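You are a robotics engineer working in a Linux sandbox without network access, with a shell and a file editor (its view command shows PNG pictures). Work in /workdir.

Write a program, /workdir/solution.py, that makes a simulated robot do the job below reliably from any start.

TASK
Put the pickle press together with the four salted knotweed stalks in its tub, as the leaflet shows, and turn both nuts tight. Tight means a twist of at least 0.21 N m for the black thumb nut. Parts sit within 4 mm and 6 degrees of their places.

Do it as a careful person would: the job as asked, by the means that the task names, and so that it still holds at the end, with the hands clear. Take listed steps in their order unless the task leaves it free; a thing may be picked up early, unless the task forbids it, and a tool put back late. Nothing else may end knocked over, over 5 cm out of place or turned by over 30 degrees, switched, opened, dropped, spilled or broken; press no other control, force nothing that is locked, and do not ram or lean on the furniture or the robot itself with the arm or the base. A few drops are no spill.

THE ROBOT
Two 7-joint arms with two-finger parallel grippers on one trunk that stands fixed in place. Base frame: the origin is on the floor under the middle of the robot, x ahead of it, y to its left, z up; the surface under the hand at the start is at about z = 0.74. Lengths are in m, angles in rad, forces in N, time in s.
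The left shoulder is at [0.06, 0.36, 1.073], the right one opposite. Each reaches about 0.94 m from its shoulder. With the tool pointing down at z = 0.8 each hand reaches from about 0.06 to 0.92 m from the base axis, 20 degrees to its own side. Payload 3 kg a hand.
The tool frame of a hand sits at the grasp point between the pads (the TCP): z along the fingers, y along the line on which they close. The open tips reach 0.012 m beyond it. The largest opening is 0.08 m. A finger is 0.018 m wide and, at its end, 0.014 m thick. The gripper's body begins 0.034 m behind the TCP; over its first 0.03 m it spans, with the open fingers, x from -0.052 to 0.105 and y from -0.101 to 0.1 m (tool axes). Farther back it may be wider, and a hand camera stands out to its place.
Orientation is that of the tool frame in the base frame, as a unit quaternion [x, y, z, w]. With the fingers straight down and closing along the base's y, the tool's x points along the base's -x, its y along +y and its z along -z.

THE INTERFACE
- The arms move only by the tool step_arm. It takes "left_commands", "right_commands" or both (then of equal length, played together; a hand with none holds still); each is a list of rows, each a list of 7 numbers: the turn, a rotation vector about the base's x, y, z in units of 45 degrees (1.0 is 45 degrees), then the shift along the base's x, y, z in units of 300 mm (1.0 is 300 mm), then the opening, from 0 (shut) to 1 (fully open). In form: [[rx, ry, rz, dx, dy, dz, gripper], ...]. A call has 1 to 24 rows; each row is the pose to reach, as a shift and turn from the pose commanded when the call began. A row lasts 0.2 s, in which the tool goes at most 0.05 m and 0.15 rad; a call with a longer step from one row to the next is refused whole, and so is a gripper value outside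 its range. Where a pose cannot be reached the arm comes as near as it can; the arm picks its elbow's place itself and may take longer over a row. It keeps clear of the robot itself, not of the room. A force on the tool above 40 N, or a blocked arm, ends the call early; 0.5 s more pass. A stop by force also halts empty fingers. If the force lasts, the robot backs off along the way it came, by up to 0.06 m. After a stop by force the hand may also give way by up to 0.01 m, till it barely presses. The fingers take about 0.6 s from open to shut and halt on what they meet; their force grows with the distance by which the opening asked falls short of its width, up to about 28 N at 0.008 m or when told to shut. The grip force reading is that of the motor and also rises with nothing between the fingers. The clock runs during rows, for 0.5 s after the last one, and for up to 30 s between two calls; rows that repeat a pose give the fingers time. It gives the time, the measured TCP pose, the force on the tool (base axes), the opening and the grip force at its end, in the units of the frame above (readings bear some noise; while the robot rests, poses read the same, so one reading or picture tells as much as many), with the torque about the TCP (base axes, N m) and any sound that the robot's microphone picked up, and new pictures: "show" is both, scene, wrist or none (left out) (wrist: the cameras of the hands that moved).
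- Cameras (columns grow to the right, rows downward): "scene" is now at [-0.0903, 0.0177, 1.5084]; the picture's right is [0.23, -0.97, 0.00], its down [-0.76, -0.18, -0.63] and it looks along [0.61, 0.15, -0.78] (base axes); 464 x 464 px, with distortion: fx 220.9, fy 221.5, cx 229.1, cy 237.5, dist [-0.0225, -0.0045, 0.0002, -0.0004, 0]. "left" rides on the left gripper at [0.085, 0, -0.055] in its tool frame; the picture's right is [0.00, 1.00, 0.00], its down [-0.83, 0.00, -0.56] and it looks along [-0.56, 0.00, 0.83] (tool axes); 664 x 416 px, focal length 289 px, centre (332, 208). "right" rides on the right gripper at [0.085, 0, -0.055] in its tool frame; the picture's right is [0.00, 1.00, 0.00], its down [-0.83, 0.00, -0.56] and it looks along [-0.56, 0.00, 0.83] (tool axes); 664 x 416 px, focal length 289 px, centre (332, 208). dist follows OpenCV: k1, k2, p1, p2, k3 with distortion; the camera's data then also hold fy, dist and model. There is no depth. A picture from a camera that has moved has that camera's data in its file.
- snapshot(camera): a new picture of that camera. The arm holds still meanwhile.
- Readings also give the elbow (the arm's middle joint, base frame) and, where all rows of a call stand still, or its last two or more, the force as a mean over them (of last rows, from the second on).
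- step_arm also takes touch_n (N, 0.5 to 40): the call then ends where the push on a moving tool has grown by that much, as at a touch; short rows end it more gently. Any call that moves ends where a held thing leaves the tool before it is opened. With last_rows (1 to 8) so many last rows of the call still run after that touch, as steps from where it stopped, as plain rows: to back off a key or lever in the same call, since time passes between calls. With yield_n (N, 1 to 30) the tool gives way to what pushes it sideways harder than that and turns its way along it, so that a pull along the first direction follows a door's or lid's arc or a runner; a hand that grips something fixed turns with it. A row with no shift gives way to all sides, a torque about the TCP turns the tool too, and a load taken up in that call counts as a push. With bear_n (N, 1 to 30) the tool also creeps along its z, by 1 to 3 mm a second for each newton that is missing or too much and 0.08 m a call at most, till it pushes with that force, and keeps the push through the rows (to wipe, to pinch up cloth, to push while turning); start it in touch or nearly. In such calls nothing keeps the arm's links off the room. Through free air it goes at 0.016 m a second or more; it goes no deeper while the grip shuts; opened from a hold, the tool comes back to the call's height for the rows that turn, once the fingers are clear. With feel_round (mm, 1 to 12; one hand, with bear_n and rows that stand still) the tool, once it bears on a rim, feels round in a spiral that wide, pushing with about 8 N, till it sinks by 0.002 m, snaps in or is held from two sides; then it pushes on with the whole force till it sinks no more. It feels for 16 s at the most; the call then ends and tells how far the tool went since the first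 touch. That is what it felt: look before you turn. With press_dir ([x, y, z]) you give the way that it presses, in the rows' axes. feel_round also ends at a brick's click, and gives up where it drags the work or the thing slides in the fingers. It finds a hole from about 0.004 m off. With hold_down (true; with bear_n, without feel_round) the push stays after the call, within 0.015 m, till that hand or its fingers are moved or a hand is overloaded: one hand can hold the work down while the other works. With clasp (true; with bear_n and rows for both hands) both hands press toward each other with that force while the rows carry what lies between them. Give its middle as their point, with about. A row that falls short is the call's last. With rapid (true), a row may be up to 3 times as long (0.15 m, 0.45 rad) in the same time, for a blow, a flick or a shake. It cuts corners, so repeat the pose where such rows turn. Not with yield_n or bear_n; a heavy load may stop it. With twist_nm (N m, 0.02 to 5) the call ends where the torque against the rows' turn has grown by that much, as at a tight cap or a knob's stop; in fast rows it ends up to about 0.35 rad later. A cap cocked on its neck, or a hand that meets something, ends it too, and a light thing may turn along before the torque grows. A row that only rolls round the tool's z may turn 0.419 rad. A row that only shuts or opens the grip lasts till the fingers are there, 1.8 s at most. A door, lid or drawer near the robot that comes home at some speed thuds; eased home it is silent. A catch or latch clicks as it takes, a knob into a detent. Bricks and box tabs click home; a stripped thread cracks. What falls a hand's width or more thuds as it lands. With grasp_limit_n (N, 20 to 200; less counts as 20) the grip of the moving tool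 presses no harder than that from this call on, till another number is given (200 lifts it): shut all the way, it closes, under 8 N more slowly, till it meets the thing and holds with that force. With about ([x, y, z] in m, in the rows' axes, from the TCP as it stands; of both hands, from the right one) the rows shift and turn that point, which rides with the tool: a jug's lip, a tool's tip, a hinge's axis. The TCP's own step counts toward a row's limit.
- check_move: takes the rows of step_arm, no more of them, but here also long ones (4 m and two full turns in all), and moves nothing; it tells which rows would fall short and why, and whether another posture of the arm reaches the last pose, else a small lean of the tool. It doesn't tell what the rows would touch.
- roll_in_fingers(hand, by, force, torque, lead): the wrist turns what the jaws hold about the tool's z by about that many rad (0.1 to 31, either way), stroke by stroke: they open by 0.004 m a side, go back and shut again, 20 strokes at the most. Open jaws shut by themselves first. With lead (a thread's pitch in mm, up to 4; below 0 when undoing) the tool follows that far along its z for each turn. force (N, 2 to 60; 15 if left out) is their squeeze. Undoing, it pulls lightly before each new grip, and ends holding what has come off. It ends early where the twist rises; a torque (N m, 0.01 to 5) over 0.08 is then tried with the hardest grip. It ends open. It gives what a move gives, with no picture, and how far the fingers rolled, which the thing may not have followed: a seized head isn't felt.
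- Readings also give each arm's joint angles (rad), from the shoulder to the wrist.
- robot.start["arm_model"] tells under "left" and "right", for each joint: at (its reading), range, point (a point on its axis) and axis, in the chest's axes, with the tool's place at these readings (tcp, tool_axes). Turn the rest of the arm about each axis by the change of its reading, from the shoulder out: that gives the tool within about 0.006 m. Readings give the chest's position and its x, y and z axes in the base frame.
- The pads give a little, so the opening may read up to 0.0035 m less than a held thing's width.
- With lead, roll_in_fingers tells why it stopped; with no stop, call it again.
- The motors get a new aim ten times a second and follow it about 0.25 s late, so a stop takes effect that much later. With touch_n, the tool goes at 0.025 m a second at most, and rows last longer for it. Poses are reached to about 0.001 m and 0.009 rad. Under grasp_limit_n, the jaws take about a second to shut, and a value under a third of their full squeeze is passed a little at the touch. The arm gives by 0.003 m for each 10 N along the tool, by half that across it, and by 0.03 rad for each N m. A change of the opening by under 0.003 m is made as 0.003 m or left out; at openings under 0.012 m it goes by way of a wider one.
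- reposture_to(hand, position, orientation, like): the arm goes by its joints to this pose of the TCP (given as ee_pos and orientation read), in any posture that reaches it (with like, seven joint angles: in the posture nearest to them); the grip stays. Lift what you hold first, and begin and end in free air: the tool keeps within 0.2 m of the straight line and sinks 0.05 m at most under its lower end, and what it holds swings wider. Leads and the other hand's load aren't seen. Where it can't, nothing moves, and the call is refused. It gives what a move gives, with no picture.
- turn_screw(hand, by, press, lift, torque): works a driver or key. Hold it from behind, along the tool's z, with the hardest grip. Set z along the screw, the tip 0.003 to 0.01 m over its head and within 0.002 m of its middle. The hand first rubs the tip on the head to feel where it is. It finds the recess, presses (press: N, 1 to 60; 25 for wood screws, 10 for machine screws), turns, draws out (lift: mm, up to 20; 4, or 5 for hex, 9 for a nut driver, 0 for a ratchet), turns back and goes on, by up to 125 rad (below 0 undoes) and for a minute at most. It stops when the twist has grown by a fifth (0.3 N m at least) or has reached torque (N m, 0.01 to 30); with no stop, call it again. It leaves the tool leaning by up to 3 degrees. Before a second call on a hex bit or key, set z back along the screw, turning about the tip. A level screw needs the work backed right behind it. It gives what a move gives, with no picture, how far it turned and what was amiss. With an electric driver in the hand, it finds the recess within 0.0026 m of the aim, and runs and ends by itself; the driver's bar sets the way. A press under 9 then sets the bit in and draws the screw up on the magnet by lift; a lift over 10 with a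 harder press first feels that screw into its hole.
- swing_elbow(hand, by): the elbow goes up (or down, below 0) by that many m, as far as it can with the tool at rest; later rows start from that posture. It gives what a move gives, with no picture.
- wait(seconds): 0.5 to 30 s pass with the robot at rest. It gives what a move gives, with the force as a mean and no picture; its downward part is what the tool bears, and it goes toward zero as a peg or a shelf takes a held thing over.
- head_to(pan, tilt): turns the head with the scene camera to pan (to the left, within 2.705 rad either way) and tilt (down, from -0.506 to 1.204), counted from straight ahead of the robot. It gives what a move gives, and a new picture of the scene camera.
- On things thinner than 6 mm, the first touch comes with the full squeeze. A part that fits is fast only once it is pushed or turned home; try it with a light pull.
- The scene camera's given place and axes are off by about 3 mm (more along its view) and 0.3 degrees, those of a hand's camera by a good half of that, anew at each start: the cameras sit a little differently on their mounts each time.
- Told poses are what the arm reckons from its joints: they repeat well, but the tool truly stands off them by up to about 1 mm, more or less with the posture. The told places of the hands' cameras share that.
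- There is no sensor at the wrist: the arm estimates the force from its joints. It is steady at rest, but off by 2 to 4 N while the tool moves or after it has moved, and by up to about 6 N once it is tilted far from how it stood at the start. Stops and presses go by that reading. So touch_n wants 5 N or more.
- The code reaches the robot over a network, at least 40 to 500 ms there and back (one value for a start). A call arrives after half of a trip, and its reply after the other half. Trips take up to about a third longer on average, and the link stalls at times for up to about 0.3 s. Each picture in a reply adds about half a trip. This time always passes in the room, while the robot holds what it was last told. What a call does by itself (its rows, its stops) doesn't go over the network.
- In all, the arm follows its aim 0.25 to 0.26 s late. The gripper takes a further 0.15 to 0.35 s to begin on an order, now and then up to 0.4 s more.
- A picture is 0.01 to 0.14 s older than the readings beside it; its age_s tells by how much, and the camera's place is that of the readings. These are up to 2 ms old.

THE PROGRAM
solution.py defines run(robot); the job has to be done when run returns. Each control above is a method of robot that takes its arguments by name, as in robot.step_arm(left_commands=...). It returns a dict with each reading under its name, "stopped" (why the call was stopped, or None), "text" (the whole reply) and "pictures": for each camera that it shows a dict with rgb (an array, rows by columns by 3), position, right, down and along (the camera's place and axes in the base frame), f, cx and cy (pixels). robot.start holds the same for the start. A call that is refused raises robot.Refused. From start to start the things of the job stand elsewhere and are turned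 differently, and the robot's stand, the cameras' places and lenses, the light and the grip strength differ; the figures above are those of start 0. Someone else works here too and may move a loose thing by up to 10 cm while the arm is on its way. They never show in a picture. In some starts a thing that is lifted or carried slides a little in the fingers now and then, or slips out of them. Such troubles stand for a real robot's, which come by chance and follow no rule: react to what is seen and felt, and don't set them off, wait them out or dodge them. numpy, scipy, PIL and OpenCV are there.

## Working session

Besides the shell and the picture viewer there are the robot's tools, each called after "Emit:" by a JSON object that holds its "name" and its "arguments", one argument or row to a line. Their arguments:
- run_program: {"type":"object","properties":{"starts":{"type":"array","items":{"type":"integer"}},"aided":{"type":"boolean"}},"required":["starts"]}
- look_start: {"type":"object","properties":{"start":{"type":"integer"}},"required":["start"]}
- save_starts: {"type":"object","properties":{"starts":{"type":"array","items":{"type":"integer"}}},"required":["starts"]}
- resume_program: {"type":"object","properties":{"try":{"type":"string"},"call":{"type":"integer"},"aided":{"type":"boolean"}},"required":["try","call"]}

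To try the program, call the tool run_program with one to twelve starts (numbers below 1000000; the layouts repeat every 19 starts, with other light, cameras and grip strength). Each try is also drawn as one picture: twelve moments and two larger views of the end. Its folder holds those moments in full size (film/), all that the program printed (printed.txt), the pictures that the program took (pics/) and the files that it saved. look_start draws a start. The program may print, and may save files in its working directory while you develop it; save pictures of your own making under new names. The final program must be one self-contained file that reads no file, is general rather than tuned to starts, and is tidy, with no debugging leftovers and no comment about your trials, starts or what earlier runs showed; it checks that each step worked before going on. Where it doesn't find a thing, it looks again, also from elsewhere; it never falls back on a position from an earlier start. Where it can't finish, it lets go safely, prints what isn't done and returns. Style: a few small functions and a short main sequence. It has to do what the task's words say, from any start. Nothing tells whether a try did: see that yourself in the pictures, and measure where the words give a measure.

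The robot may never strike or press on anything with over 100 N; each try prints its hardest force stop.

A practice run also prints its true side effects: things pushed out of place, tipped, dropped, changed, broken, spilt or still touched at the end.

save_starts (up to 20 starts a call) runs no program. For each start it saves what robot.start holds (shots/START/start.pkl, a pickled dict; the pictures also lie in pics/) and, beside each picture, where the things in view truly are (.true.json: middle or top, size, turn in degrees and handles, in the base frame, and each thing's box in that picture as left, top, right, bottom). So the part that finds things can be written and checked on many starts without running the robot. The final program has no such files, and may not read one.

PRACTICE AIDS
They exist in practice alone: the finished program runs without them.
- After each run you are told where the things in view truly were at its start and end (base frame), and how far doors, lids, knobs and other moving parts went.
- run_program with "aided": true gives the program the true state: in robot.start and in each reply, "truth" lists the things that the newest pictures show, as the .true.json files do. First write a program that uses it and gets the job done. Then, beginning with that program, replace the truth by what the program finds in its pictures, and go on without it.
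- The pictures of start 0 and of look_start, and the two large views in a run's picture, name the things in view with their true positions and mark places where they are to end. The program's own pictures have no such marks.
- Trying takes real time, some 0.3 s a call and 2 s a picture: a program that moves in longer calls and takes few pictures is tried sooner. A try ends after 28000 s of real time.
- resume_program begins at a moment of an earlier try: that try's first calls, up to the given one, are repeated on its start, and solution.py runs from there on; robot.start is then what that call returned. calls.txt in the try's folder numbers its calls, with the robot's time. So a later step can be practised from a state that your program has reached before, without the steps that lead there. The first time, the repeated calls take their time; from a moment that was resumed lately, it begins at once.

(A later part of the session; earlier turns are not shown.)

```bash
cd /workdir && cp -r src /tmp/src_v5 && wc -l src/*.py && cat dev/build.py && cat src/a_geom.py src/b_models.py
```

```text
  185 src/a_geom.py
  215 src/b_models.py
  362 src/c_vision.py
  296 src/d_plan.py
  178 src/e_job.py
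  436 src/f_job.py
 1672 total
import glob,sys
def source(upto='z'): return ''.join(open(f).read() for f in sorted(glob.glob('/workdir/src/*.py')) if f.split('/')[-1][0]<=upto)
if __name__=='__main__':
    s=source(); print(len(s.split('\n')),'lines')
    if 'final' not in sys.argv: s+=open('/workdir/dev/hook.py').read()
    for f in sys.argv[1:]:
        if f.endswith('.py'): s+=open(f).read()
    compile(s,'s','exec'); open('/workdir/solution.py','w').write(s)
"""Assemble the pickle press as its leaflet shows and tighten both thumb nuts.

Every part has a small 3-D model. The hand cameras find the parts by colour and
locate them by fitting the models' edges; grasps are chosen against the same models.
"""
import itertools
import math
from bisect import bisect
from contextlib import suppress
from copy import copy
from dataclasses import dataclass, replace
from functools import lru_cache

import cv2
import numpy as np
from scipy.optimize import linprog
from scipy.spatial.transform import Rotation

MM = 0.001
DEG = np.pi / 180
X, Y, Z = np.eye(3)
TABLE = 0.74


# ---------------------------------------------------------------- geometry

def shift(x=0.0, y=0.0, z=0.0):
    pose = np.eye(4)
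    pose[:3, 3] = x, y, z
    return pose


def turn(vector):
    pose = np.eye(4)
    pose[:3, :3] = cv2.Rodrigues(np.asarray(vector, float))[0]
    return pose


def inv(pose):
    out = np.eye(4)
    out[:3, :3] = pose[:3, :3].T
    out[:3, 3] = -pose[:3, :3].T @ pose[:3, 3]
    return out


def apply(pose, points):
    return points @ pose[:3, :3].T + pose[:3, 3]


def apply_each(poses, points):
    return points @ poses[:, :3, :3].transpose(0, 2, 1) + poses[:, None, :3, 3]


def unit(v):
    return v / np.maximum(np.linalg.norm(v, axis=-1, keepdims=True), 1e-12)


def angle(a, b):
    return np.arccos(np.clip(unit(a) @ unit(b), -1, 1))


def wrap(a, period=2 * np.pi):
    return (a + period / 2) % period - period / 2


def rotvec(a, b):
    """The turn, about the base's axes, that takes pose a to pose b."""
    return Rotation.from_matrix(b[:3, :3] @ a[:3, :3].T).as_rotvec()


def moved(pose, by=(0, 0, 0), turned=(0, 0, 0)):
    """The pose turned about its own origin and shifted, both in the base's axes."""
    out = turn(turned) @ pose
    out[:3, 3] = pose[:3, 3] + by
    return out


def raised(pose, by):
    return moved(pose, by * Z)


def backed(tool, by):
    return tool @ shift(z=-by)


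def heading(pose):
    return np.arctan2(pose[1, 0], pose[0, 0])


def upright(pose, z):
    """The pose set level at this height."""
    return shift(*pose[:2, 3], z) @ turn(heading(pose) * Z)


def gap(a, b):
    return np.linalg.norm(a[:3, 3] - b[:3, 3])


def apart(a, b):
    """How far points within a part's width of two poses may lie from one another."""
    return gap(a, b) + 0.06 * np.linalg.norm(rotvec(a, b))


def both(half):
    return -half, half


def ramp(value, zero, one):
    return np.clip((value - zero) / (one - zero), 0, 1)


@dataclass
class Solids:
    """Boxes and cylinders (along z), each given by its middle's pose and its half sizes."""
    pose: np.ndarray
    half: np.ndarray
    round: np.ndarray

    def at(self, pose):
        return Solids(pose @ self.pose, self.half, self.round)

    def first(self):
        return Solids(self.pose[:1], self.half[:1], self.round[:1])

    def local(self, points):
        return (points - self.pose[:, None, :3, 3]) @ self.pose[:, :3, :3]

    def outside(self, points):
        """Signed distances, solids by points."""
        q = np.abs(self.local(points))
        q[self.round, :, 0] = np.hypot(q[self.round, :, 0], q[self.round, :, 1])
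        q[self.round, :, 1] = -1
        q -= self.half[:, None]
        deepest = np.maximum(np.maximum(q[..., 0], q[..., 1]), q[..., 2])
        q = np.maximum(q, 0)
        return np.sqrt(np.einsum("snk,snk->sn", q, q)) + np.minimum(deepest, 0)

    def distance(self, points):
        return self.outside(points).min(0, initial=1)

    def near(self, points, reach):
        """Those of the solids that come within this reach of any of the points."""
        keep = self.outside(points).min(1) < reach
        return Solids(self.pose[keep], self.half[keep], self.round[keep])

    def entry(self, starts, ends):
        """How far along each ray it first enters a solid: below 1 if before its end."""
        origin = self.local(np.atleast_2d(starts))
        ray = self.local(ends) - origin + 1e-12
        half = self.half[:, None] - 0.25 * MM
        a, b = (-half - origin) / ray, (half - origin) / ray
        enter, leave = np.minimum(a, b).max(2), np.maximum(a, b).min(2)
        square = (ray[..., :2] ** 2).sum(2)
        mid = -(ray[..., :2] * origin[..., :2]).sum(2) / square
        spread = mid ** 2 - ((origin[..., :2] ** 2).sum(2) - half[..., 0] ** 2) / square
        root = np.where(self.round[:, None], np.sqrt(np.maximum(spread, 0)), np.inf)
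        enter, leave = np.maximum(enter, mid - root), np.minimum(leave, mid + root)
        return np.where((enter < leave) & (leave > 0), enter, 1).min(0, initial=1)

    def skin(self, step):
        """Points all over the surfaces, about a step apart."""
        out = []
        for pose, half, is_round in zip(self.pose, self.half, self.round):
            axes = [np.linspace(-1, 1, int(np.ceil(2 * h / step)) + 1) for h in half]
            q = np.stack(np.meshgrid(*axes), -1).reshape(-1, 3)
            q = q[np.abs(q).max(1) == 1]
            if is_round:
                q[:, :2] = unit(q[:, :2]) * np.abs(q[:, :2]).max(1, keepdims=True)
            out.append(apply(pose, q * half))
        return np.vstack(out)


def union(*solids):
    return Solids(*(np.concatenate([getattr(s, key) for s in solids]) for key in ("pose", "half", "round")))


def box(xs, ys, zs):
    """A box between these bounds, in mm."""
    bounds = np.array([xs, ys, zs]) * MM
    return Solids(shift(*bounds.mean(1))[None], np.ptp(bounds, axis=1)[None] / 2, np.array([False]))


def cylinder(radius, zs, x=0.0, y=0.0):
    """An upright cylinder, in mm."""
    return replace(box((x - radius, x + radius), (y - radius, y + radius), zs), round=np.array([True]))


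# ---------------------------------------------------------------- models (sizes in mm)

SIDES = tuple(itertools.product((-1, 1), repeat=2))


def line(a, b, count, bulge=(0, 0, 0)):
    """Samples along an edge. A row holds a point, the edge's direction and, if the edge is
    rounded, the way from the middle of the rounding to its crest."""
    a, b = np.array(a) * MM, np.array(b) * MM
    share = 0.04 + 0.92 * (np.arange(count)[:, None] + 0.5) / count
    return np.hstack([a + share * (b - a), np.tile(np.r_[unit(b - a), np.array(bulge) * MM], (count, 1))])


def rectangle(xs, ys, z, counts=(14, 14), out=0.0, up=0.0):
    return np.vstack([line((xs[0], y, z), (xs[1], y, z), counts[0], (0, s * out, up)) for s, y in zip(both(1), ys)]
                     + [line((x, ys[0], z), (x, ys[1], z), counts[1], (s * out, 0, up)) for s, x in zip(both(1), xs)])


def ring(radius, z, x=0.0, count=16, lobe=0.0, out=0.0, up=0.0):
    def at(a):
        r = radius + lobe * np.cos(6 * a)
        return np.stack([x + r * np.cos(a), r * np.sin(a), np.full(count, z)], 1) * MM
    a = np.arange(count) * 2 * np.pi / count
    along = unit(at(a + 1e-3) - at(a - 1e-3))
    return np.hstack([at(a), along, (out * np.cross(along, Z) + up * Z) * MM])


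def posts(hx, hy, zs, radius, count, x=0.0):
    """The four rounded upright edges of a block, or the outline of a cylinder."""
    return np.vstack([line(*((x + s * hx, t * hy, z) for z in zs), count, radius * unit(np.array([s, t, 0])))
                      for s, t in SIDES])


def carried(pose, edges):
    return np.hstack([apply(pose, edges[:, :3]), edges[:, 3:6] @ pose[:3, :3].T, edges[:, 6:] @ pose[:3, :3].T])


def pattern(inside, outside):
    """Points (mm) that should and should not have a thing's colour, with their weights."""
    return np.vstack([np.c_[np.array(points) * MM, np.full(len(points), sign / len(points))]
                      for points, sign in ((inside, 1), (outside, -1))])


def border(hx, hy, z, x=0.0):
    nx, ny = (int(np.clip(h / 7, 2, 7)) for h in (hx, hy))
    return rectangle((x - hx, x + hx), both(hy), z, (nx, ny))[:, :3] / MM


def patch(hx, hy, z, edge=4.0):
    return pattern(border(hx - edge, hy - edge, z), border(hx + edge, hy + edge, z))


def circles(radii, levels):
    return np.vstack([ring(r, z, count=8)[:, :3] / MM for r in radii for z in levels])


def wood(red, yellow, light):
    return ramp(red, 0.03, 0.09)


def pine(red, yellow, light):
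    return ramp(yellow, 0.07, 0.15) * ramp(red, 0.09, 0.05)


def green(red, yellow, light):
    return ramp(red, -0.12, -0.22) * ramp(red + 0.55 * yellow, 0.06, 0.02)


def bamboo(red, yellow, light):
    return ramp(red, -0.01, -0.06) * ramp(yellow, 0.2, 0.3) * ramp(red + 0.55 * yellow, 0.02, 0.06)


def glass(red, yellow, light):
    return np.clip(-red / 0.05, -0.5, 1.5) * ramp(yellow, 0.3, 0.2) * ramp(light, -1.4, -1.0)


def white(red, yellow, light):
    return np.clip(light, -1, 0.7) / 0.5 - 3 * np.abs(yellow)


def black(red, yellow, light):
    return np.clip(-light, -0.7, 1.2) - 2 * np.clip(yellow, 0, 0.6)


@dataclass(eq=False)
class Model:
    name: str
    solids: Solids
    edges: np.ndarray
    cue: object = None                 # how well a colour suits it
    stances: tuple = ()                # (pose on a level top, colour pattern, yaws to try)
    rare: tuple = ()                   # stances that are only tried for a thing that is missing
    clear: bool = False                # can be seen through
    size: float = 0.05                 # the half size that its distance is judged by

    @property
    def large(self):
        return self.size > 0.07


def yaws(span, step):
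    return np.arange(0, span, step) * DEG


LYING = turn(90 * DEG * Y)
LEAN = shift(0, -3 * MM, 4 * MM) @ turn(57.2 * DEG * X)
ROD_X, ROD_TOP, BASE_TOP = 83, 115, 19

BASE = Model(
    "base",
    union(box(both(106.9), both(64.7), (0, BASE_TOP)),
          *(box((s * 61.3, s * 66.1), both(56.2), (BASE_TOP, 27)) for s in (-1, 1)),
          *(box((s * 30, s * 61.3), (t * 51.2, t * 56.2), (BASE_TOP, 27)) for s, t in SIDES),
          *(cylinder(3.9, (BASE_TOP, ROD_TOP), s * ROD_X) for s in (-1, 1))),
    np.vstack([rectangle(both(x), both(64.6), z, (22, 16)) for x, z in ((106.7, 0), (107, 18.8))]
              + [line((s * x, -50, 27.1), (s * x, 50, 27.1), 8) for s in (-1, 1) for x in (61.1, 66)]
              + [line((s * 32, t * y, 27.1), (s * 60, t * y, 27.1), 3) for s, t in SIDES for y in (51.2, 56.2)]
              + [ring(3.8, 114.8, x, 8) for x in both(ROD_X)] + [posts(0, 0, (25, 113), 3.8, 16, x) for x in both(ROD_X)]),
    wood, ((shift(), patch(107, 65, 14, 5), yaws(180, 4)),), size=0.08)

TUB = Model(
    "tub",
    union(box(both(60), both(50), (0, 3.8)),
          *(box((s * 57.2, s * 60), both(50), (0, 45)) for s in (-1, 1)),
          *(box(both(60), (s * 47.2, s * 50), (0, 45)) for s in (-1, 1))),
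    np.vstack([rectangle(both(58.5), both(48.5), 43.4, (18, 18), out, 1.06) for out in both(1.06)]
              + [rectangle(both(56.2), both(46.2), 3.8, (18, 18), 2.7, -2.7), posts(53.5, 43.5, (5, 42), 6.5, 8)]),
    glass, ((shift(), patch(62, 52, 22, 8), yaws(180, 5)),), clear=True)

GRID = Model(
    "grid",
    union(box(both(55.4), both(44.1), (0, 4.1)), box(both(3.3), both(42.2), (0, 19)),
          *(box((s * a, s * b), both(44.1), (0, 11.9)) for s in (-1, 1) for a, b in ((22.7, 29.2), (48.8, 55.4))),
          *(box(both(55.4), (s * 40.9, s * 44.1), (0, 11.9)) for s in (-1, 1))),
    np.vstack([rectangle(both(55.3), both(44), 11.9), rectangle(both(3.3), both(42.2), 19, (1, 10))]
              + [line((s * x, -38, 11.9), (s * x, 38, 11.9), 8) for s in (-1, 1) for x in (22.7, 29.2, 48.8)]
              + [line((s * a, t * 40.9, 11.9), (s * (a + 17), t * 40.9, 11.9), 3) for s, t in SIDES for a in (4, 30)]
              + [rectangle((x - 1.9, x + 1.9), both(30), 4.1, (1, 5)) for x in (-39, -13, 13, 39)]),
    white, ((shift(), pattern([(x, y, 12) for x in (-52, -26, 0, 26, 52) for y in (-36, -18, 0, 18, 36)]
                              + [(x, y, 12) for x in (-39, -13, 13, 39) for y in both(42)],
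                              [(x, y, 4) for x in (-39, -13, 13, 39) for y in (-26, -13, 0, 13, 26)]
                              + list(border(60, 49, 4))), yaws(180, 4)),),
    rare=((shift(0, 6 * MM, 44 * MM) @ turn(90 * DEG * X), patch(55, 6, 88, 3.5), yaws(360, 8)),))

PLATE = Model(
    "plate",
    union(box(both(55.3), both(45.2), (0, 7)), box(both(29.4), both(11.5), (0, 34.8))),
    np.vstack([rectangle(both(55), both(45), z, out=0.2, up=up) for z, up in ((0.3, -0.2), (6.7, 0.2))]
              + [rectangle(both(28.5), both(10.5), 33.7, (10, 5), 1, 1), posts(28.5, 10.5, (9, 32), 1.4, 4),
                 posts(55, 45, (1, 7), 0.3, 2)]),
    wood, ((shift(), patch(55.5, 45, 6), yaws(180, 5)),))

BAR = Model(
    "bar", box(both(99.8), both(15.8), (0, 15.8)),
    np.vstack([rectangle(both(99.7), both(15.8), z, (26, 6)) for z in (0, 15.7)]
              + [ring(4.6, 15.7, s * ROD_X) for s in (-1, 1)]),
    wood, ((shift(), patch(100, 16, 10, 5), yaws(180, 3)),))

SLEEVE = Model(
    "sleeve", cylinder(10.4, both(30.2)),
    np.vstack([ring(r, s * z) for r, z in ((10.4, 30.2), (4.4, 30.8)) for s in (-1, 1)] + [posts(0, 0, both(29), 10.5, 16)]),
    bamboo, ((shift(z=30.7 * MM), pattern(circles([5], (12, 30, 48)), circles([17], (12, 30, 48))), (0,)),
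             (shift(z=10.4 * MM) @ LYING, patch(30.5, 10.4, 10, 4.5), yaws(180, 10))), size=0.02)

STALK = Model(
    "stalk", cylinder(8.5, both(36)),
    np.vstack([ring(6.8, s * 35.1, out=1.2, up=s * 1.2) for s in (-1, 1)] + [posts(0, 0, both(34), 8.5, 16)]),
    green, ((shift(z=8.5 * MM) @ LYING, patch(37, 9, 8.5), yaws(180, 7.5)),), size=0.025)

NUT_MARKS = pattern(circles([12], [15]), circles((5, 7, 22), [15]))
KEELED = shift(-7 * MM, 0, 7.2 * MM) @ turn(51 * DEG * Y)
NUT = Model(
    "nut", union(cylinder(15, (7.9, 16.8)), cylinder(9.3, (0, 7.9))),
    np.vstack([ring(15.9, z, 0, 36, 0.9) for z in (8, 16)] + [ring(r, z) for r, z in ((4, 17.2), (8.3, 17.2), (9.3, 0), (4, 0))]),
    black, ((shift(), NUT_MARKS, (0,)), (shift(z=17 * MM) @ turn(180 * DEG * X), NUT_MARKS, (0,)),
            (KEELED, pattern(apply(KEELED, ring(12, 16)[:, :3]) / MM, apply(KEELED, ring(6, 17)[:, :3]) / MM),
             yaws(360, 20))), size=0.015)

BOARD = Model(
    "pickling board",
    union(box(both(150), both(125), (0, 9)),
          *(box((x - 3, x + 3), (y - 6, y + 6), (9, 17)) for x in (53, 97) for y in range(-1, 112, 28))),
    np.vstack([rectangle(both(150), both(125), z, (24, 24)) for z in (0, 8)]),
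    pine, ((shift(), patch(150, 125, 8, 6), yaws(180, 3) - np.pi),), size=0.1)

TRAY = Model(
    "fittings board",
    union(box(both(64.6), both(124.6), (0, 9)), *(cylinder(4, (9, 26), -30, y) for y in (35, 90))),
    np.vstack([rectangle(both(64.5), both(124.5), z, (14, 24)) for z in (0, 8.5)]),
    pine, ((shift(), patch(65, 125, 8, 6), yaws(180, 3) - np.pi),), size=0.1)

LEAFLET = Model(
    "leaflet",
    union(box(both(210), (-2, 310), (-4, 0)).at(LEAN), box(both(210), (60, 195), (0, 90))),
    carried(LEAN, np.vstack([rectangle(both(210), (0, 305), 0, (20, 20)), rectangle((43, 156.6), (10.7, 79.4), 0)])),
    wood, ((shift(), pattern(*(apply(LEAN, np.array([(x, y, 0) for x, y in points]) * MM) / MM for points in (
        [(x, y) for x in (55, 100, 145) for y in (20, 70)] + [(-135, 45), (-70, 20)]
        + [(x + dx, 115) for x in (-152, -50, 50, 152) for dx in (-28, 28)],
        [(x, y) for x in (-180, -25, 30, 170) for y in (20, 70)] + [(x, 115) for x in (-101, 0, 101)]))),
        yaws(84, 3) - 132 * DEG),), size=0.1)

PADS = Model(
    "pads", box(both(1), both(1), both(1)),
    np.vstack([line((a[0], s * a[1], a[2]), (b[0], s * b[1], b[2]), 8) for s in (-1, 1) for a, b in (
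        ((8.8, 40.4, 9.4), (8.8, 49, 9.4)), ((8.8, 49.3, 9.3), (8.8, 49.3, -5.4)),
        ((8, 48.1, -5.8), (-8.5, 48.4, -5.6)), ((-8.8, 47.9, -5.6), (-8.8, 40.9, -5.6)))]), size=0.2)


def fingers(opening):
    """Both fingers in the tool's frame."""
    a = opening / 2 / MM
    return union(*(box(both(hx), (s * (a + inner), s * (a + outer)), zs) for s in (-1, 1) for hx, inner, outer, zs in (
        (9, 0, 14.3, (-6, 12)), (9.5, 5, 18.5, (-12, -6)), (10, 9, 22.5, (-18, -12)), (10.5, 10, 27, (-36, -18)))))
```

```bash
cd /workdir && cat src/c_vision.py
```

```text
# ---------------------------------------------------------------- seeing

MOUNT = shift(0.085, 0, -0.055) @ turn(-np.arctan2(85, 125) * Y) @ turn(90 * DEG * Z)
AREA, CELL = ((0.2, 0.9), (-0.6, 0.6)), 3 * MM
TABLETOP = box((0, 1500), both(1500), (-200, 0)).at(shift(z=TABLE))


@dataclass(eq=False)
class Thing:
    model: Model
    pose: np.ndarray
    spread: np.ndarray = None          # covariance of its shift and turn, in the base's axes
    match: float = 0.0                 # the share of its edges that the pictures showed

    @property
    def solids(self):
        return self.model.solids.at(self.pose)


def spread_of(shifts, turns, axes=np.eye(4), lever=(0, 0, 0)):
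    """A covariance from deviations in mm and degrees along a pose's axes, for a point on a lever."""
    deviations = np.r_[np.ones(3) * shifts * MM, np.ones(3) * turns * DEG]
    rotate = np.kron(np.eye(2), axes[:3, :3])
    rotate[:3, 3:] = np.cross(axes[:3, :3].T, lever).T
    return rotate @ np.diag(deviations ** 2) @ rotate.T


def sample(image, pixels):
    flat = pixels.reshape(-1, pixels.shape[-2], 2).astype(np.float32)
    out = cv2.remap(image, flat, None, cv2.INTER_LINEAR, borderMode=cv2.BORDER_REPLICATE)
    return out.reshape(pixels.shape[:-1] + image.shape[2:])


def balanced(rgb):
    """Redness, yellowness and lightness, measured from the prevailing grey of the table."""
    log = np.log(cv2.GaussianBlur(rgb, (0, 0), 1.0) + 4)
    colour = log @ np.array([[1, 0, 1 / 3], [-1.55, 1, 1 / 3], [0.55, -1, 1 / 3]], np.float32)
    some = colour[::4, ::4].reshape(-1, 3)
    grey = np.array([0, 0.03, np.percentile(some[:, 2], 65)])
    for width in (0.12, 0.08, 0.06, 0.05, 0.05):
        weight = np.exp(-0.5 * (((some - grey) / (0.6 * width, width, 0.4)) ** 2).sum(1))
        grey = weight @ some / weight.sum()
    return np.moveaxis(colour - grey.astype(np.float32), -1, 0)


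class View:
    """A picture of a hand camera that truly sits at `mount` on its tool."""

    def __init__(self, picture, opening, mount):
        told = shift(*picture["position"])
        told[:3, :3] = Rotation.from_matrix(np.array([picture[k] for k in ("right", "down", "along")]).T).as_matrix()
        self.tool = told @ inv(MOUNT)
        self.pose = self.tool @ mount
        self.eye = self.pose[:3, 3]
        self.focus, self.centre = picture["f"], np.array([picture["cx"], picture["cy"]]) - 0.5
        self.fingers = fingers(opening).at(self.tool)
        rgb = np.asarray(picture["rgb"], np.float32)
        self.shape = np.array(rgb.shape[1::-1])
        self.colour = balanced(rgb)
        self.image = cv2.GaussianBlur(rgb, (0, 0), 0.7)

    def project(self, points):
        local = (points - self.eye) @ self.pose[:3, :3]
        return self.centre + self.focus * local[..., :2] / np.maximum(local[..., 2:], 1e-3)

    def holds(self, pixels, margin=4):
        return ((pixels > margin) & (pixels < self.shape - margin)).all(-1)

    def cue(self, model, solids):
        """Per pixel, how well its colour suits the model, and a 1; zeros where the fingers or these boxes cover it."""
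        mask = np.pad(np.ones(self.shape[::-1] - 12, np.float32), 6)
        corners = np.array(list(itertools.product((-1, 1), repeat=3)))
        covers = union(self.fingers, *solids)
        for pose, half in zip(covers.pose, covers.half):
            pixels = self.project(apply(pose, corners * (half + 1.5 * MM)))
            cv2.fillConvexPoly(mask, cv2.convexHull(np.clip(pixels, -2e4, 2e4).astype(np.int32)), 0)
        return np.dstack([model.cue(*self.colour) * mask, mask])

    def grain(self):
        """Per pixel, the direction of the edge there at twice its angle; of unit length if the edge is sharp."""
        level = self.image.mean(2, keepdims=True) + 20
        gx, gy = (cv2.Sobel(self.image, -1, *order) / level for order in ((1, 0), (0, 1)))
        doubled = np.dstack([(gy * gy - gx * gx).mean(2), -2 * (gx * gy).mean(2)])
        return doubled / (np.linalg.norm(doubled, axis=2, keepdims=True) + 0.06)

    def contrast(self, edges, reach):
        """How sharply the colour changes across each edge sample, at half pixels to either side."""
        pixels = self.project(edges[:, :3])
        along = unit(self.project(edges[:, :3] + 0.1 * MM * edges[:, 3:6]) - pixels)
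        across = along[:, ::-1] * (1, -1)
        steps = np.arange(-reach - 1, reach + 1.1, 0.5)
        spots = pixels[:, None] + steps[:, None] * across[:, None] + np.arange(-2, 3)[:, None, None, None] * along[:, None]
        profile = sample(self.image, spots).mean(0)
        change = (profile[:, 2:] - profile[:, :-2]) / (profile.mean((1, 2), keepdims=True) + 20)
        light = change.mean(2)
        return across, steps[1:-1], np.sqrt(light ** 2 + 4 * ((change - light[..., None]) ** 2).sum(2))


def outlines(model, edges, eye):
    """The edge samples as seen from this eye, and which of them count: a rounded edge only as an outline,
    and none of a flat thing that is seen edge on."""
    half = model.solids.half[0]
    faces = np.abs(unit(eye)) @ (half.min() / half) > 0.3
    sight = unit(edges[:, :3] - eye)
    across = np.cross(edges[:, 3:6], sight)
    radius, crest = np.linalg.norm(edges[:, 6:], axis=1), (unit(across) * edges[:, 6:]).sum(-1)
    shows = (np.abs(crest) >= np.sqrt(0.5) * radius) & (np.linalg.norm(across, axis=-1) > 0.3) & faces
    return edges[:, :3] + unit(across) * (radius * np.sign(crest))[..., None], shows


def visible_edges(model, pose, view, others):
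    """The model's edge samples, in its own frame, that this view should show."""
    points, keep = outlines(model, model.edges, apply(inv(pose), view.eye))
    edges, points = np.hstack([points, model.edges[:, 3:]]), apply(pose, points)
    keep &= view.holds(view.project(points))
    if keep.any():
        covers = union(view.fingers, *others, *([] if model.clear else [model.solids.at(pose)]))
        keep[keep] = covers.entry(view.eye, points[keep]) >= 1
    return edges[keep]


def strongest(view, edges, reach):
    """For each edge sample: the way across it, and the offset and strength of the likeliest edge there."""
    across, steps, change = view.contrast(edges, reach)
    peak = (change[:, 1:-1] >= change[:, :-2]) & (change[:, 1:-1] > change[:, 2:])
    merit = peak * np.sqrt(change[:, 1:-1]) * np.exp(-(steps[1:-1] / reach) ** 2)
    best = merit.argmax(1) + 1
    a, b, c = (change[np.arange(len(best)), best + k] for k in (-1, 0, 1))
    offset = steps[best] + 0.25 * np.clip((a - c) / np.minimum(a - 2 * b + c, -1e-9), -1, 1)
    return across, offset, peak.any(1) * ramp(b, 0.01, 0.04)


def pull(thing, pose, view, edges, reach):
    """What one view tells of the pose: normal equations, eased for the view's own errors."""
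    world = carried(pose, edges)
    points = world[:, :3]
    across, offset, strength = strongest(view, world, reach)
    nudged = view.project(points + 1e-5 * np.eye(3)[:, None]) - view.project(points)
    slope = (nudged * across).sum(2).T / 1e-5
    slope = np.hstack([slope, np.cross(points - pose[:3, 3], slope)])
    weighted = slope.T * strength / (1 + (offset / (0.3 * reach)) ** 2) ** 2
    sight = pose[:3, 3] - view.eye
    blur = 0.25 * MM / thing.model.size
    error = spread_of(0.15 + 2 * np.linalg.norm(sight), blur / DEG)
    error[:3, :3] += blur ** 2 * np.outer(sight, sight)
    ease = np.linalg.inv(np.eye(6) + weighted @ slope @ error)
    return ease @ weighted @ slope, ease @ weighted @ offset


def coarse(thing, seen):
    """The pose within the thing's spread whose edges lie best on those of the views."""
    tables = []
    for view, edges in seen:
        world = carried(thing.pose, edges)
        across, steps, change = view.contrast(world, 30)
        merit = cv2.GaussianBlur(np.sqrt(np.minimum(change, 0.2)), (13, 1), 2.0)
        tables.append((view, world[:, :3], across, merit))
    random = np.random.default_rng(0)
    root = np.linalg.cholesky(thing.spread + 1e-12 * np.eye(6))
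    kept = np.zeros((1, 6))
    for width, keep in ((1.2, 12), (0.5, 8), (0.25, 4), (0.12, 1)):
        tried = np.vstack([kept, kept[random.integers(len(kept), size=300)] + width * random.normal(size=(300, 6))])
        change = tried @ root.T
        turns = Rotation.from_rotvec(change[:, 3:]).as_matrix().transpose(0, 2, 1)
        merits = []
        for view, points, across, merit in tables:
            shifted = (points - thing.pose[:3, 3]) @ turns + thing.pose[:3, 3] + change[:, None, :3]
            offset = ((view.project(shifted) - view.project(points)) * across).sum(2)
            merits.append(merit[np.arange(len(points)), np.clip(np.rint(2 * offset) + 61, 0, 122).astype(int)])
        kept = tried[np.argsort(0.002 * (tried ** 2).sum(1) - np.hstack(merits).mean(1))[:keep]]
    change = root @ kept[0]
    return moved(thing.pose, change[:3], change[3:])


def fit(thing, views, others):
    """The thing with its pose drawn onto the edges in the views, as far as its spread allows."""
    def seen_from(pose):
        pairs = [(view, visible_edges(thing.model, pose, view, others)) for view in views]
        return [(view, edges) for view, edges in pairs if len(edges) >= 12]

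    seen = seen_from(thing.pose)
    pose = coarse(thing, seen) if seen else thing.pose
    seen = seen_from(pose)
    if not seen:
        return replace(thing, match=0.0)
    trust = np.linalg.inv(thing.spread)
    for reach in (5, 4, 3, 3, 2.5, 2.5):
        pulls = [pull(thing, pose, view, edges, reach) for view, edges in seen]
        strayed = np.r_[pose[:3, 3] - thing.pose[:3, 3], rotvec(thing.pose, pose)]
        spread = np.linalg.inv(trust + sum(p[0] for p in pulls))
        change = spread @ (sum(p[1] for p in pulls) - trust @ strayed)
        pose = moved(pose, change[:3], change[3:])
    found = [strongest(view, carried(pose, edges), 3) for view, edges in seen]
    match = np.concatenate([strength / (1 + (offset / 1.2) ** 2) for _, offset, strength in found]).mean()
    return Thing(thing.model, pose, (spread + spread.T) / 2, match)


def best_fit(thing, views, others):
    """Like fit, but it also tries the turns that a nut's lobes or the tub's sides are easily taken for."""
    spins, spread = (0,), thing.spread
    if thing.model is NUT:
        spins, spread = (0, -20, 20), spread + spread_of(0, (0, 0, 10), thing.pose)
    elif thing.model is TUB and spread[5, 5] > (4.5 * DEG) ** 2:
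        spins = 0, 90
    tries = [Thing(thing.model, thing.pose @ turn(a * DEG * Z), spread) for a in spins]
    return max((fit(t, views, others) for t in tries), key=lambda t: t.match)


def refit(model, pose, spreads, views, others, margin=0.17):
    """The fit near this pose; each wider spread must better the narrower ones by the margin."""
    best = None
    for spread in spreads:
        if not best or best.match < 0.8:
            tried = best_fit(Thing(model, pose, spread), views, others)
            best = tried if not best or tried.match > best.match + margin else best
    return best


def spots(model, stances, views, things, level=4 * MM):
    """Where the model's colour patterns show in the views, so high over the table, as (score, pose)."""
    xs, ys = (np.arange(low - 0.2, high + 0.2, CELL) for low, high in AREA)
    cells = np.stack(np.meshgrid(xs, ys, [TABLE + level], indexing="ij"), -1)[:, :, 0]
    cues = [(view, view.cue(model, [t.solids for t in things if t.model in (LEAFLET, model)])) for view in views]

    @lru_cache(None)
    def plan(z):
        total = sum(sample(cue, view.project(cells + z * Z)) for view, cue in cues)
        return np.dstack([total[..., 0] / np.maximum(total[..., 1], 0.5), np.minimum(total[..., 1], 1)])

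    rim = int(0.2 / CELL)
    found = []
    for rank, (stance, marks, turns) in enumerate(stances):
        scores = []
        for yaw in turns:
            sums = np.zeros((2, len(xs) - 2 * rim, len(ys) - 2 * rim, 2), np.float32)
            for (x, y, z), weight in zip(apply(turn(yaw * Z), marks[:, :3]), marks[:, 3]):
                i, j = np.clip(np.rint(np.array([x, y]) / CELL).astype(int) + rim, 0, 2 * rim)
                sums[int(weight < 0)] += np.float32(abs(weight)) * plan(round(z, 3))[i:i + sums.shape[1], j:j + sums.shape[2]]
            means = sums[..., 0] / np.maximum(sums[..., 1], 0.01)
            scores.append((means[0] - means[1]) * ramp(sums[..., 1].min(0), 0.3, 0.8))
        scores = np.array(scores)
        best = scores.max(0)
        for i, j in np.argwhere((best == cv2.dilate(best, np.ones((9, 9)))) & (best > 0.2)):
            where = shift(*cells[i + rim, j + rim]) @ turn(turns[scores[:, i, j].argmax()] * Z)
            found.append((np.tanh(1.5 * best[i, j]) * 0.92 ** rank, where @ stance))
    return sorted(found, key=lambda spot: -spot[0])


def heights(points, ground):
    """How high the ground is under each of these points."""
    above = points * (1, 1, 0) + (TABLE + 0.03) * Z
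    return TABLE + 0.03 - 0.1 * ground.entry(above, above - 0.1 * Z) + 0.25 * MM


def lowest_rest(points, middle, ground):
    """The rise and the two tilts that bring these points to rest on the ground with their middle lowest."""
    tops = heights(points, ground)
    if np.ptp(tops) < MM:
        return tops.max() - points[:, 2].min(), 0, 0
    x, y, _ = (points - middle).T
    lifts = np.c_[np.ones(len(x)), y, -x]
    return linprog((1, 0, 0), -lifts, points[:, 2] - tops, bounds=[both(1), both(0.25), both(0.25)]).x


def resting(model, pose, things):
    """The thing about at this spot, as it would rest on the table, the boards and the base."""
    points = apply(pose, model.solids.skin(0.3 * model.size))
    points = points[points[:, 2] < points[:, 2].min() + 12 * MM]
    slabs = [t.solids.first() for t in things if t.model in (BOARD, TRAY, BASE) and not model.large]
    rests = np.array([lowest_rest(points + slip, pose[:3, 3] + slip, union(TABLETOP, *slabs))
                      for slip in 4 * MM * np.array([X, Y, -X, -Y])])
    tilts = np.c_[rests[:, 1:], np.zeros(4)]
    changes = np.c_[np.outer(rests[:, 0], Z), tilts - np.outer(tilts @ pose[:3, 2], pose[:3, 2])]
    wide, tilt = 4 + 60 * model.size, 2 if tilts.any() else 0.5
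    spread = spread_of((wide, wide, 0.4 + 0.4 * tilt), (tilt, tilt, 5)) + np.cov(changes.T)
    return Thing(model, moved(pose, *changes.mean(0).reshape(2, 3)), spread)


def overlap(a, b):
    """Whether two things would reach well into one another."""
    core = replace(a.solids, half=np.maximum(a.solids.half - 4 * MM, 1e-4))
    solids = b.solids.first() if b.model is BASE else b.solids
    return solids.distance(core.skin(0.3 * a.model.size)).min() < 0


def likeness(model, poses, views, maps):
    """For each of many poses, how well the model's edges and colour pattern agree with the views' maps."""
    stance, marks, _ = model.stances[-1]
    edges, marks = (np.random.default_rng(0).permutation(rows)[:50] for rows in (model.edges, marks))
    along = shown = colours = 0
    for view, image in zip(views, maps):
        points, shows = outlines(model, edges, (view.eye - poses[:, None, :3, 3]) @ poses[:, :3, :3])
        pixels, ahead = (view.project(apply_each(poses, points + step * edges[:, 3:6])) for step in (0, 0.1 * MM))
        (dx, dy), seen = unit(ahead - pixels).T, sample(image, pixels).T * shows.T
        along += (seen[0] * (dx * dx - dy * dy) + seen[1] * 2 * dx * dy).mean(0)
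        shown += seen[3].mean(0)
        colours += sample(image, view.project(apply_each(poses, apply(inv(stance), marks[:, :3]))))[..., 2:]
    inside, outside = (colours[:, k, 0].sum(1) / (colours[:, k, 1].sum(1) + 2) for k in (marks[:, 3] > 0, marks[:, 3] < 0))
    return (along / (shown + 0.7) + 0.02) * (np.tanh(1.5 * np.maximum(inside - outside, 0)) + 0.3 * ramp(inside, 0, 1))


def hunt(model, views, things, seeds):
    """The best fit near these poses, however it leans: a crowd of poses is scattered and thinned out by turns."""
    random, poses = np.random.default_rng(0), np.array(seeds)
    cues = [view.cue(model, [t.solids for t in things if t.model is model]) for view in views]
    maps = [np.dstack([view.grain() * cue[..., 1:], cue]).astype(np.float32) for view, cue in zip(views, cues)]
    body, ground = random.permutation(model.solids.skin(0.15 * model.size))[:24], union(TABLETOP, *(t.solids for t in things))
    ups = np.array([stance[2, :3] for stance, _, _ in model.stances + model.rare])
    for wide, brood in zip((20, 8, 6, 4, 3, 2, 1.5), (min(3000, 25000 // len(seeds)), *[25] * 6)):
        poses = np.repeat(poses, brood, 0)
        change = wide * random.normal(size=(len(poses), 6)) * (np.arange(len(poses)) % brood > 0)[:, None]
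        poses[:, :3, :3] = Rotation.from_rotvec(1.25 * DEG * change[:, 3:]).as_matrix() @ poses[:, :3, :3]
        poses[:, :3, 3] += change[:, :3] * MM
        room = ground.near(poses[:, :3, 3], 0.1).distance(np.vstack(apply_each(poses, body))).reshape(len(poses), -1).min(1)
        rests = (np.abs(room - 4 * MM) < (6 + wide) * MM) & ((poses[:, 2, :3] @ ups.T).max(1) > 0.6)
        blurred = [cv2.GaussianBlur(image, (0, 0), min(0.7 + 0.4 * wide, 4)) for image in maps]
        poses = poses[np.argsort(-likeness(model, poses, views, blurred) + ~rests)]
        niches = np.c_[poses[:, :3, 3] / ((6 + wide) * MM), poses[:, :2, 2] / 0.25].round()
        poses = poses[np.sort(np.unique(niches, axis=0, return_index=True)[1])[:int(min(wide ** 2 * 2, 200))]]
    others = [t.solids for t in things if not t.model.clear]
    return max((best_fit(Thing(model, pose, spread_of(3, 4)), views, others) for pose in poses), key=lambda t: t.match)


def detect(model, views, things, count):
    """Up to so many further things of this model that lie about, the surest first."""
    others = [t.solids for t in things if not t.model.clear]
    alike = [t for t in things if t.model.cue is model.cue]
    guesses = ((score, resting(model, pose, things)) for score, pose in spots(model, model.stances, views, things))
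    guesses = ((score, guess) for score, guess in guesses if not any(overlap(guess, t) for t in alike))
    fitted = []
    for score, guess in itertools.islice(guesses, count * len(model.stances) + 3):
        thing = best_fit(guess, views, others)
        fitted.append((thing.match * score, thing))
    parts = [t for t in things if not t.model.large and not model.large]
    found = []
    for merit, thing in sorted(fitted, key=lambda pair: -pair[0]):
        if merit > 0.4 and not any(overlap(thing, other) for other in alike + parts + found):
            found.append(thing)
    return found[:count]


def propped(thing, views, things):
    """The part as found, unless it fits clearly better when leaning on something."""
    leaning = hunt(thing.model, views, things, [thing.pose]) if thing.match < 0.78 else thing
    return leaning if leaning.match > thing.match + 0.07 else thing


def fallen(model, views, things):
    """A part of this model that has come down on other things, if the views show one."""
    seeds = [pose for stance, level in itertools.product(model.stances + model.rare, (4, 40, 75))
             for _, pose in spots(model, [stance], views, things, level * MM)[:8]]
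    thing = seeds and hunt(model, views, things, seeds)
    return thing if thing and thing.match > 0.55 else None


def calibrate(pictures):
    """Where a hand's camera truly sits, from how it sees the open fingers."""
    view = View({**pictures[0], "rgb": np.mean([p["rgb"] for p in pictures], 0)}, 1.0, MOUNT)
    pads = fit(Thing(PADS, view.tool, spread_of(2, 0.15)), [view], [])
    return inv(pads.pose) @ view.pose
```

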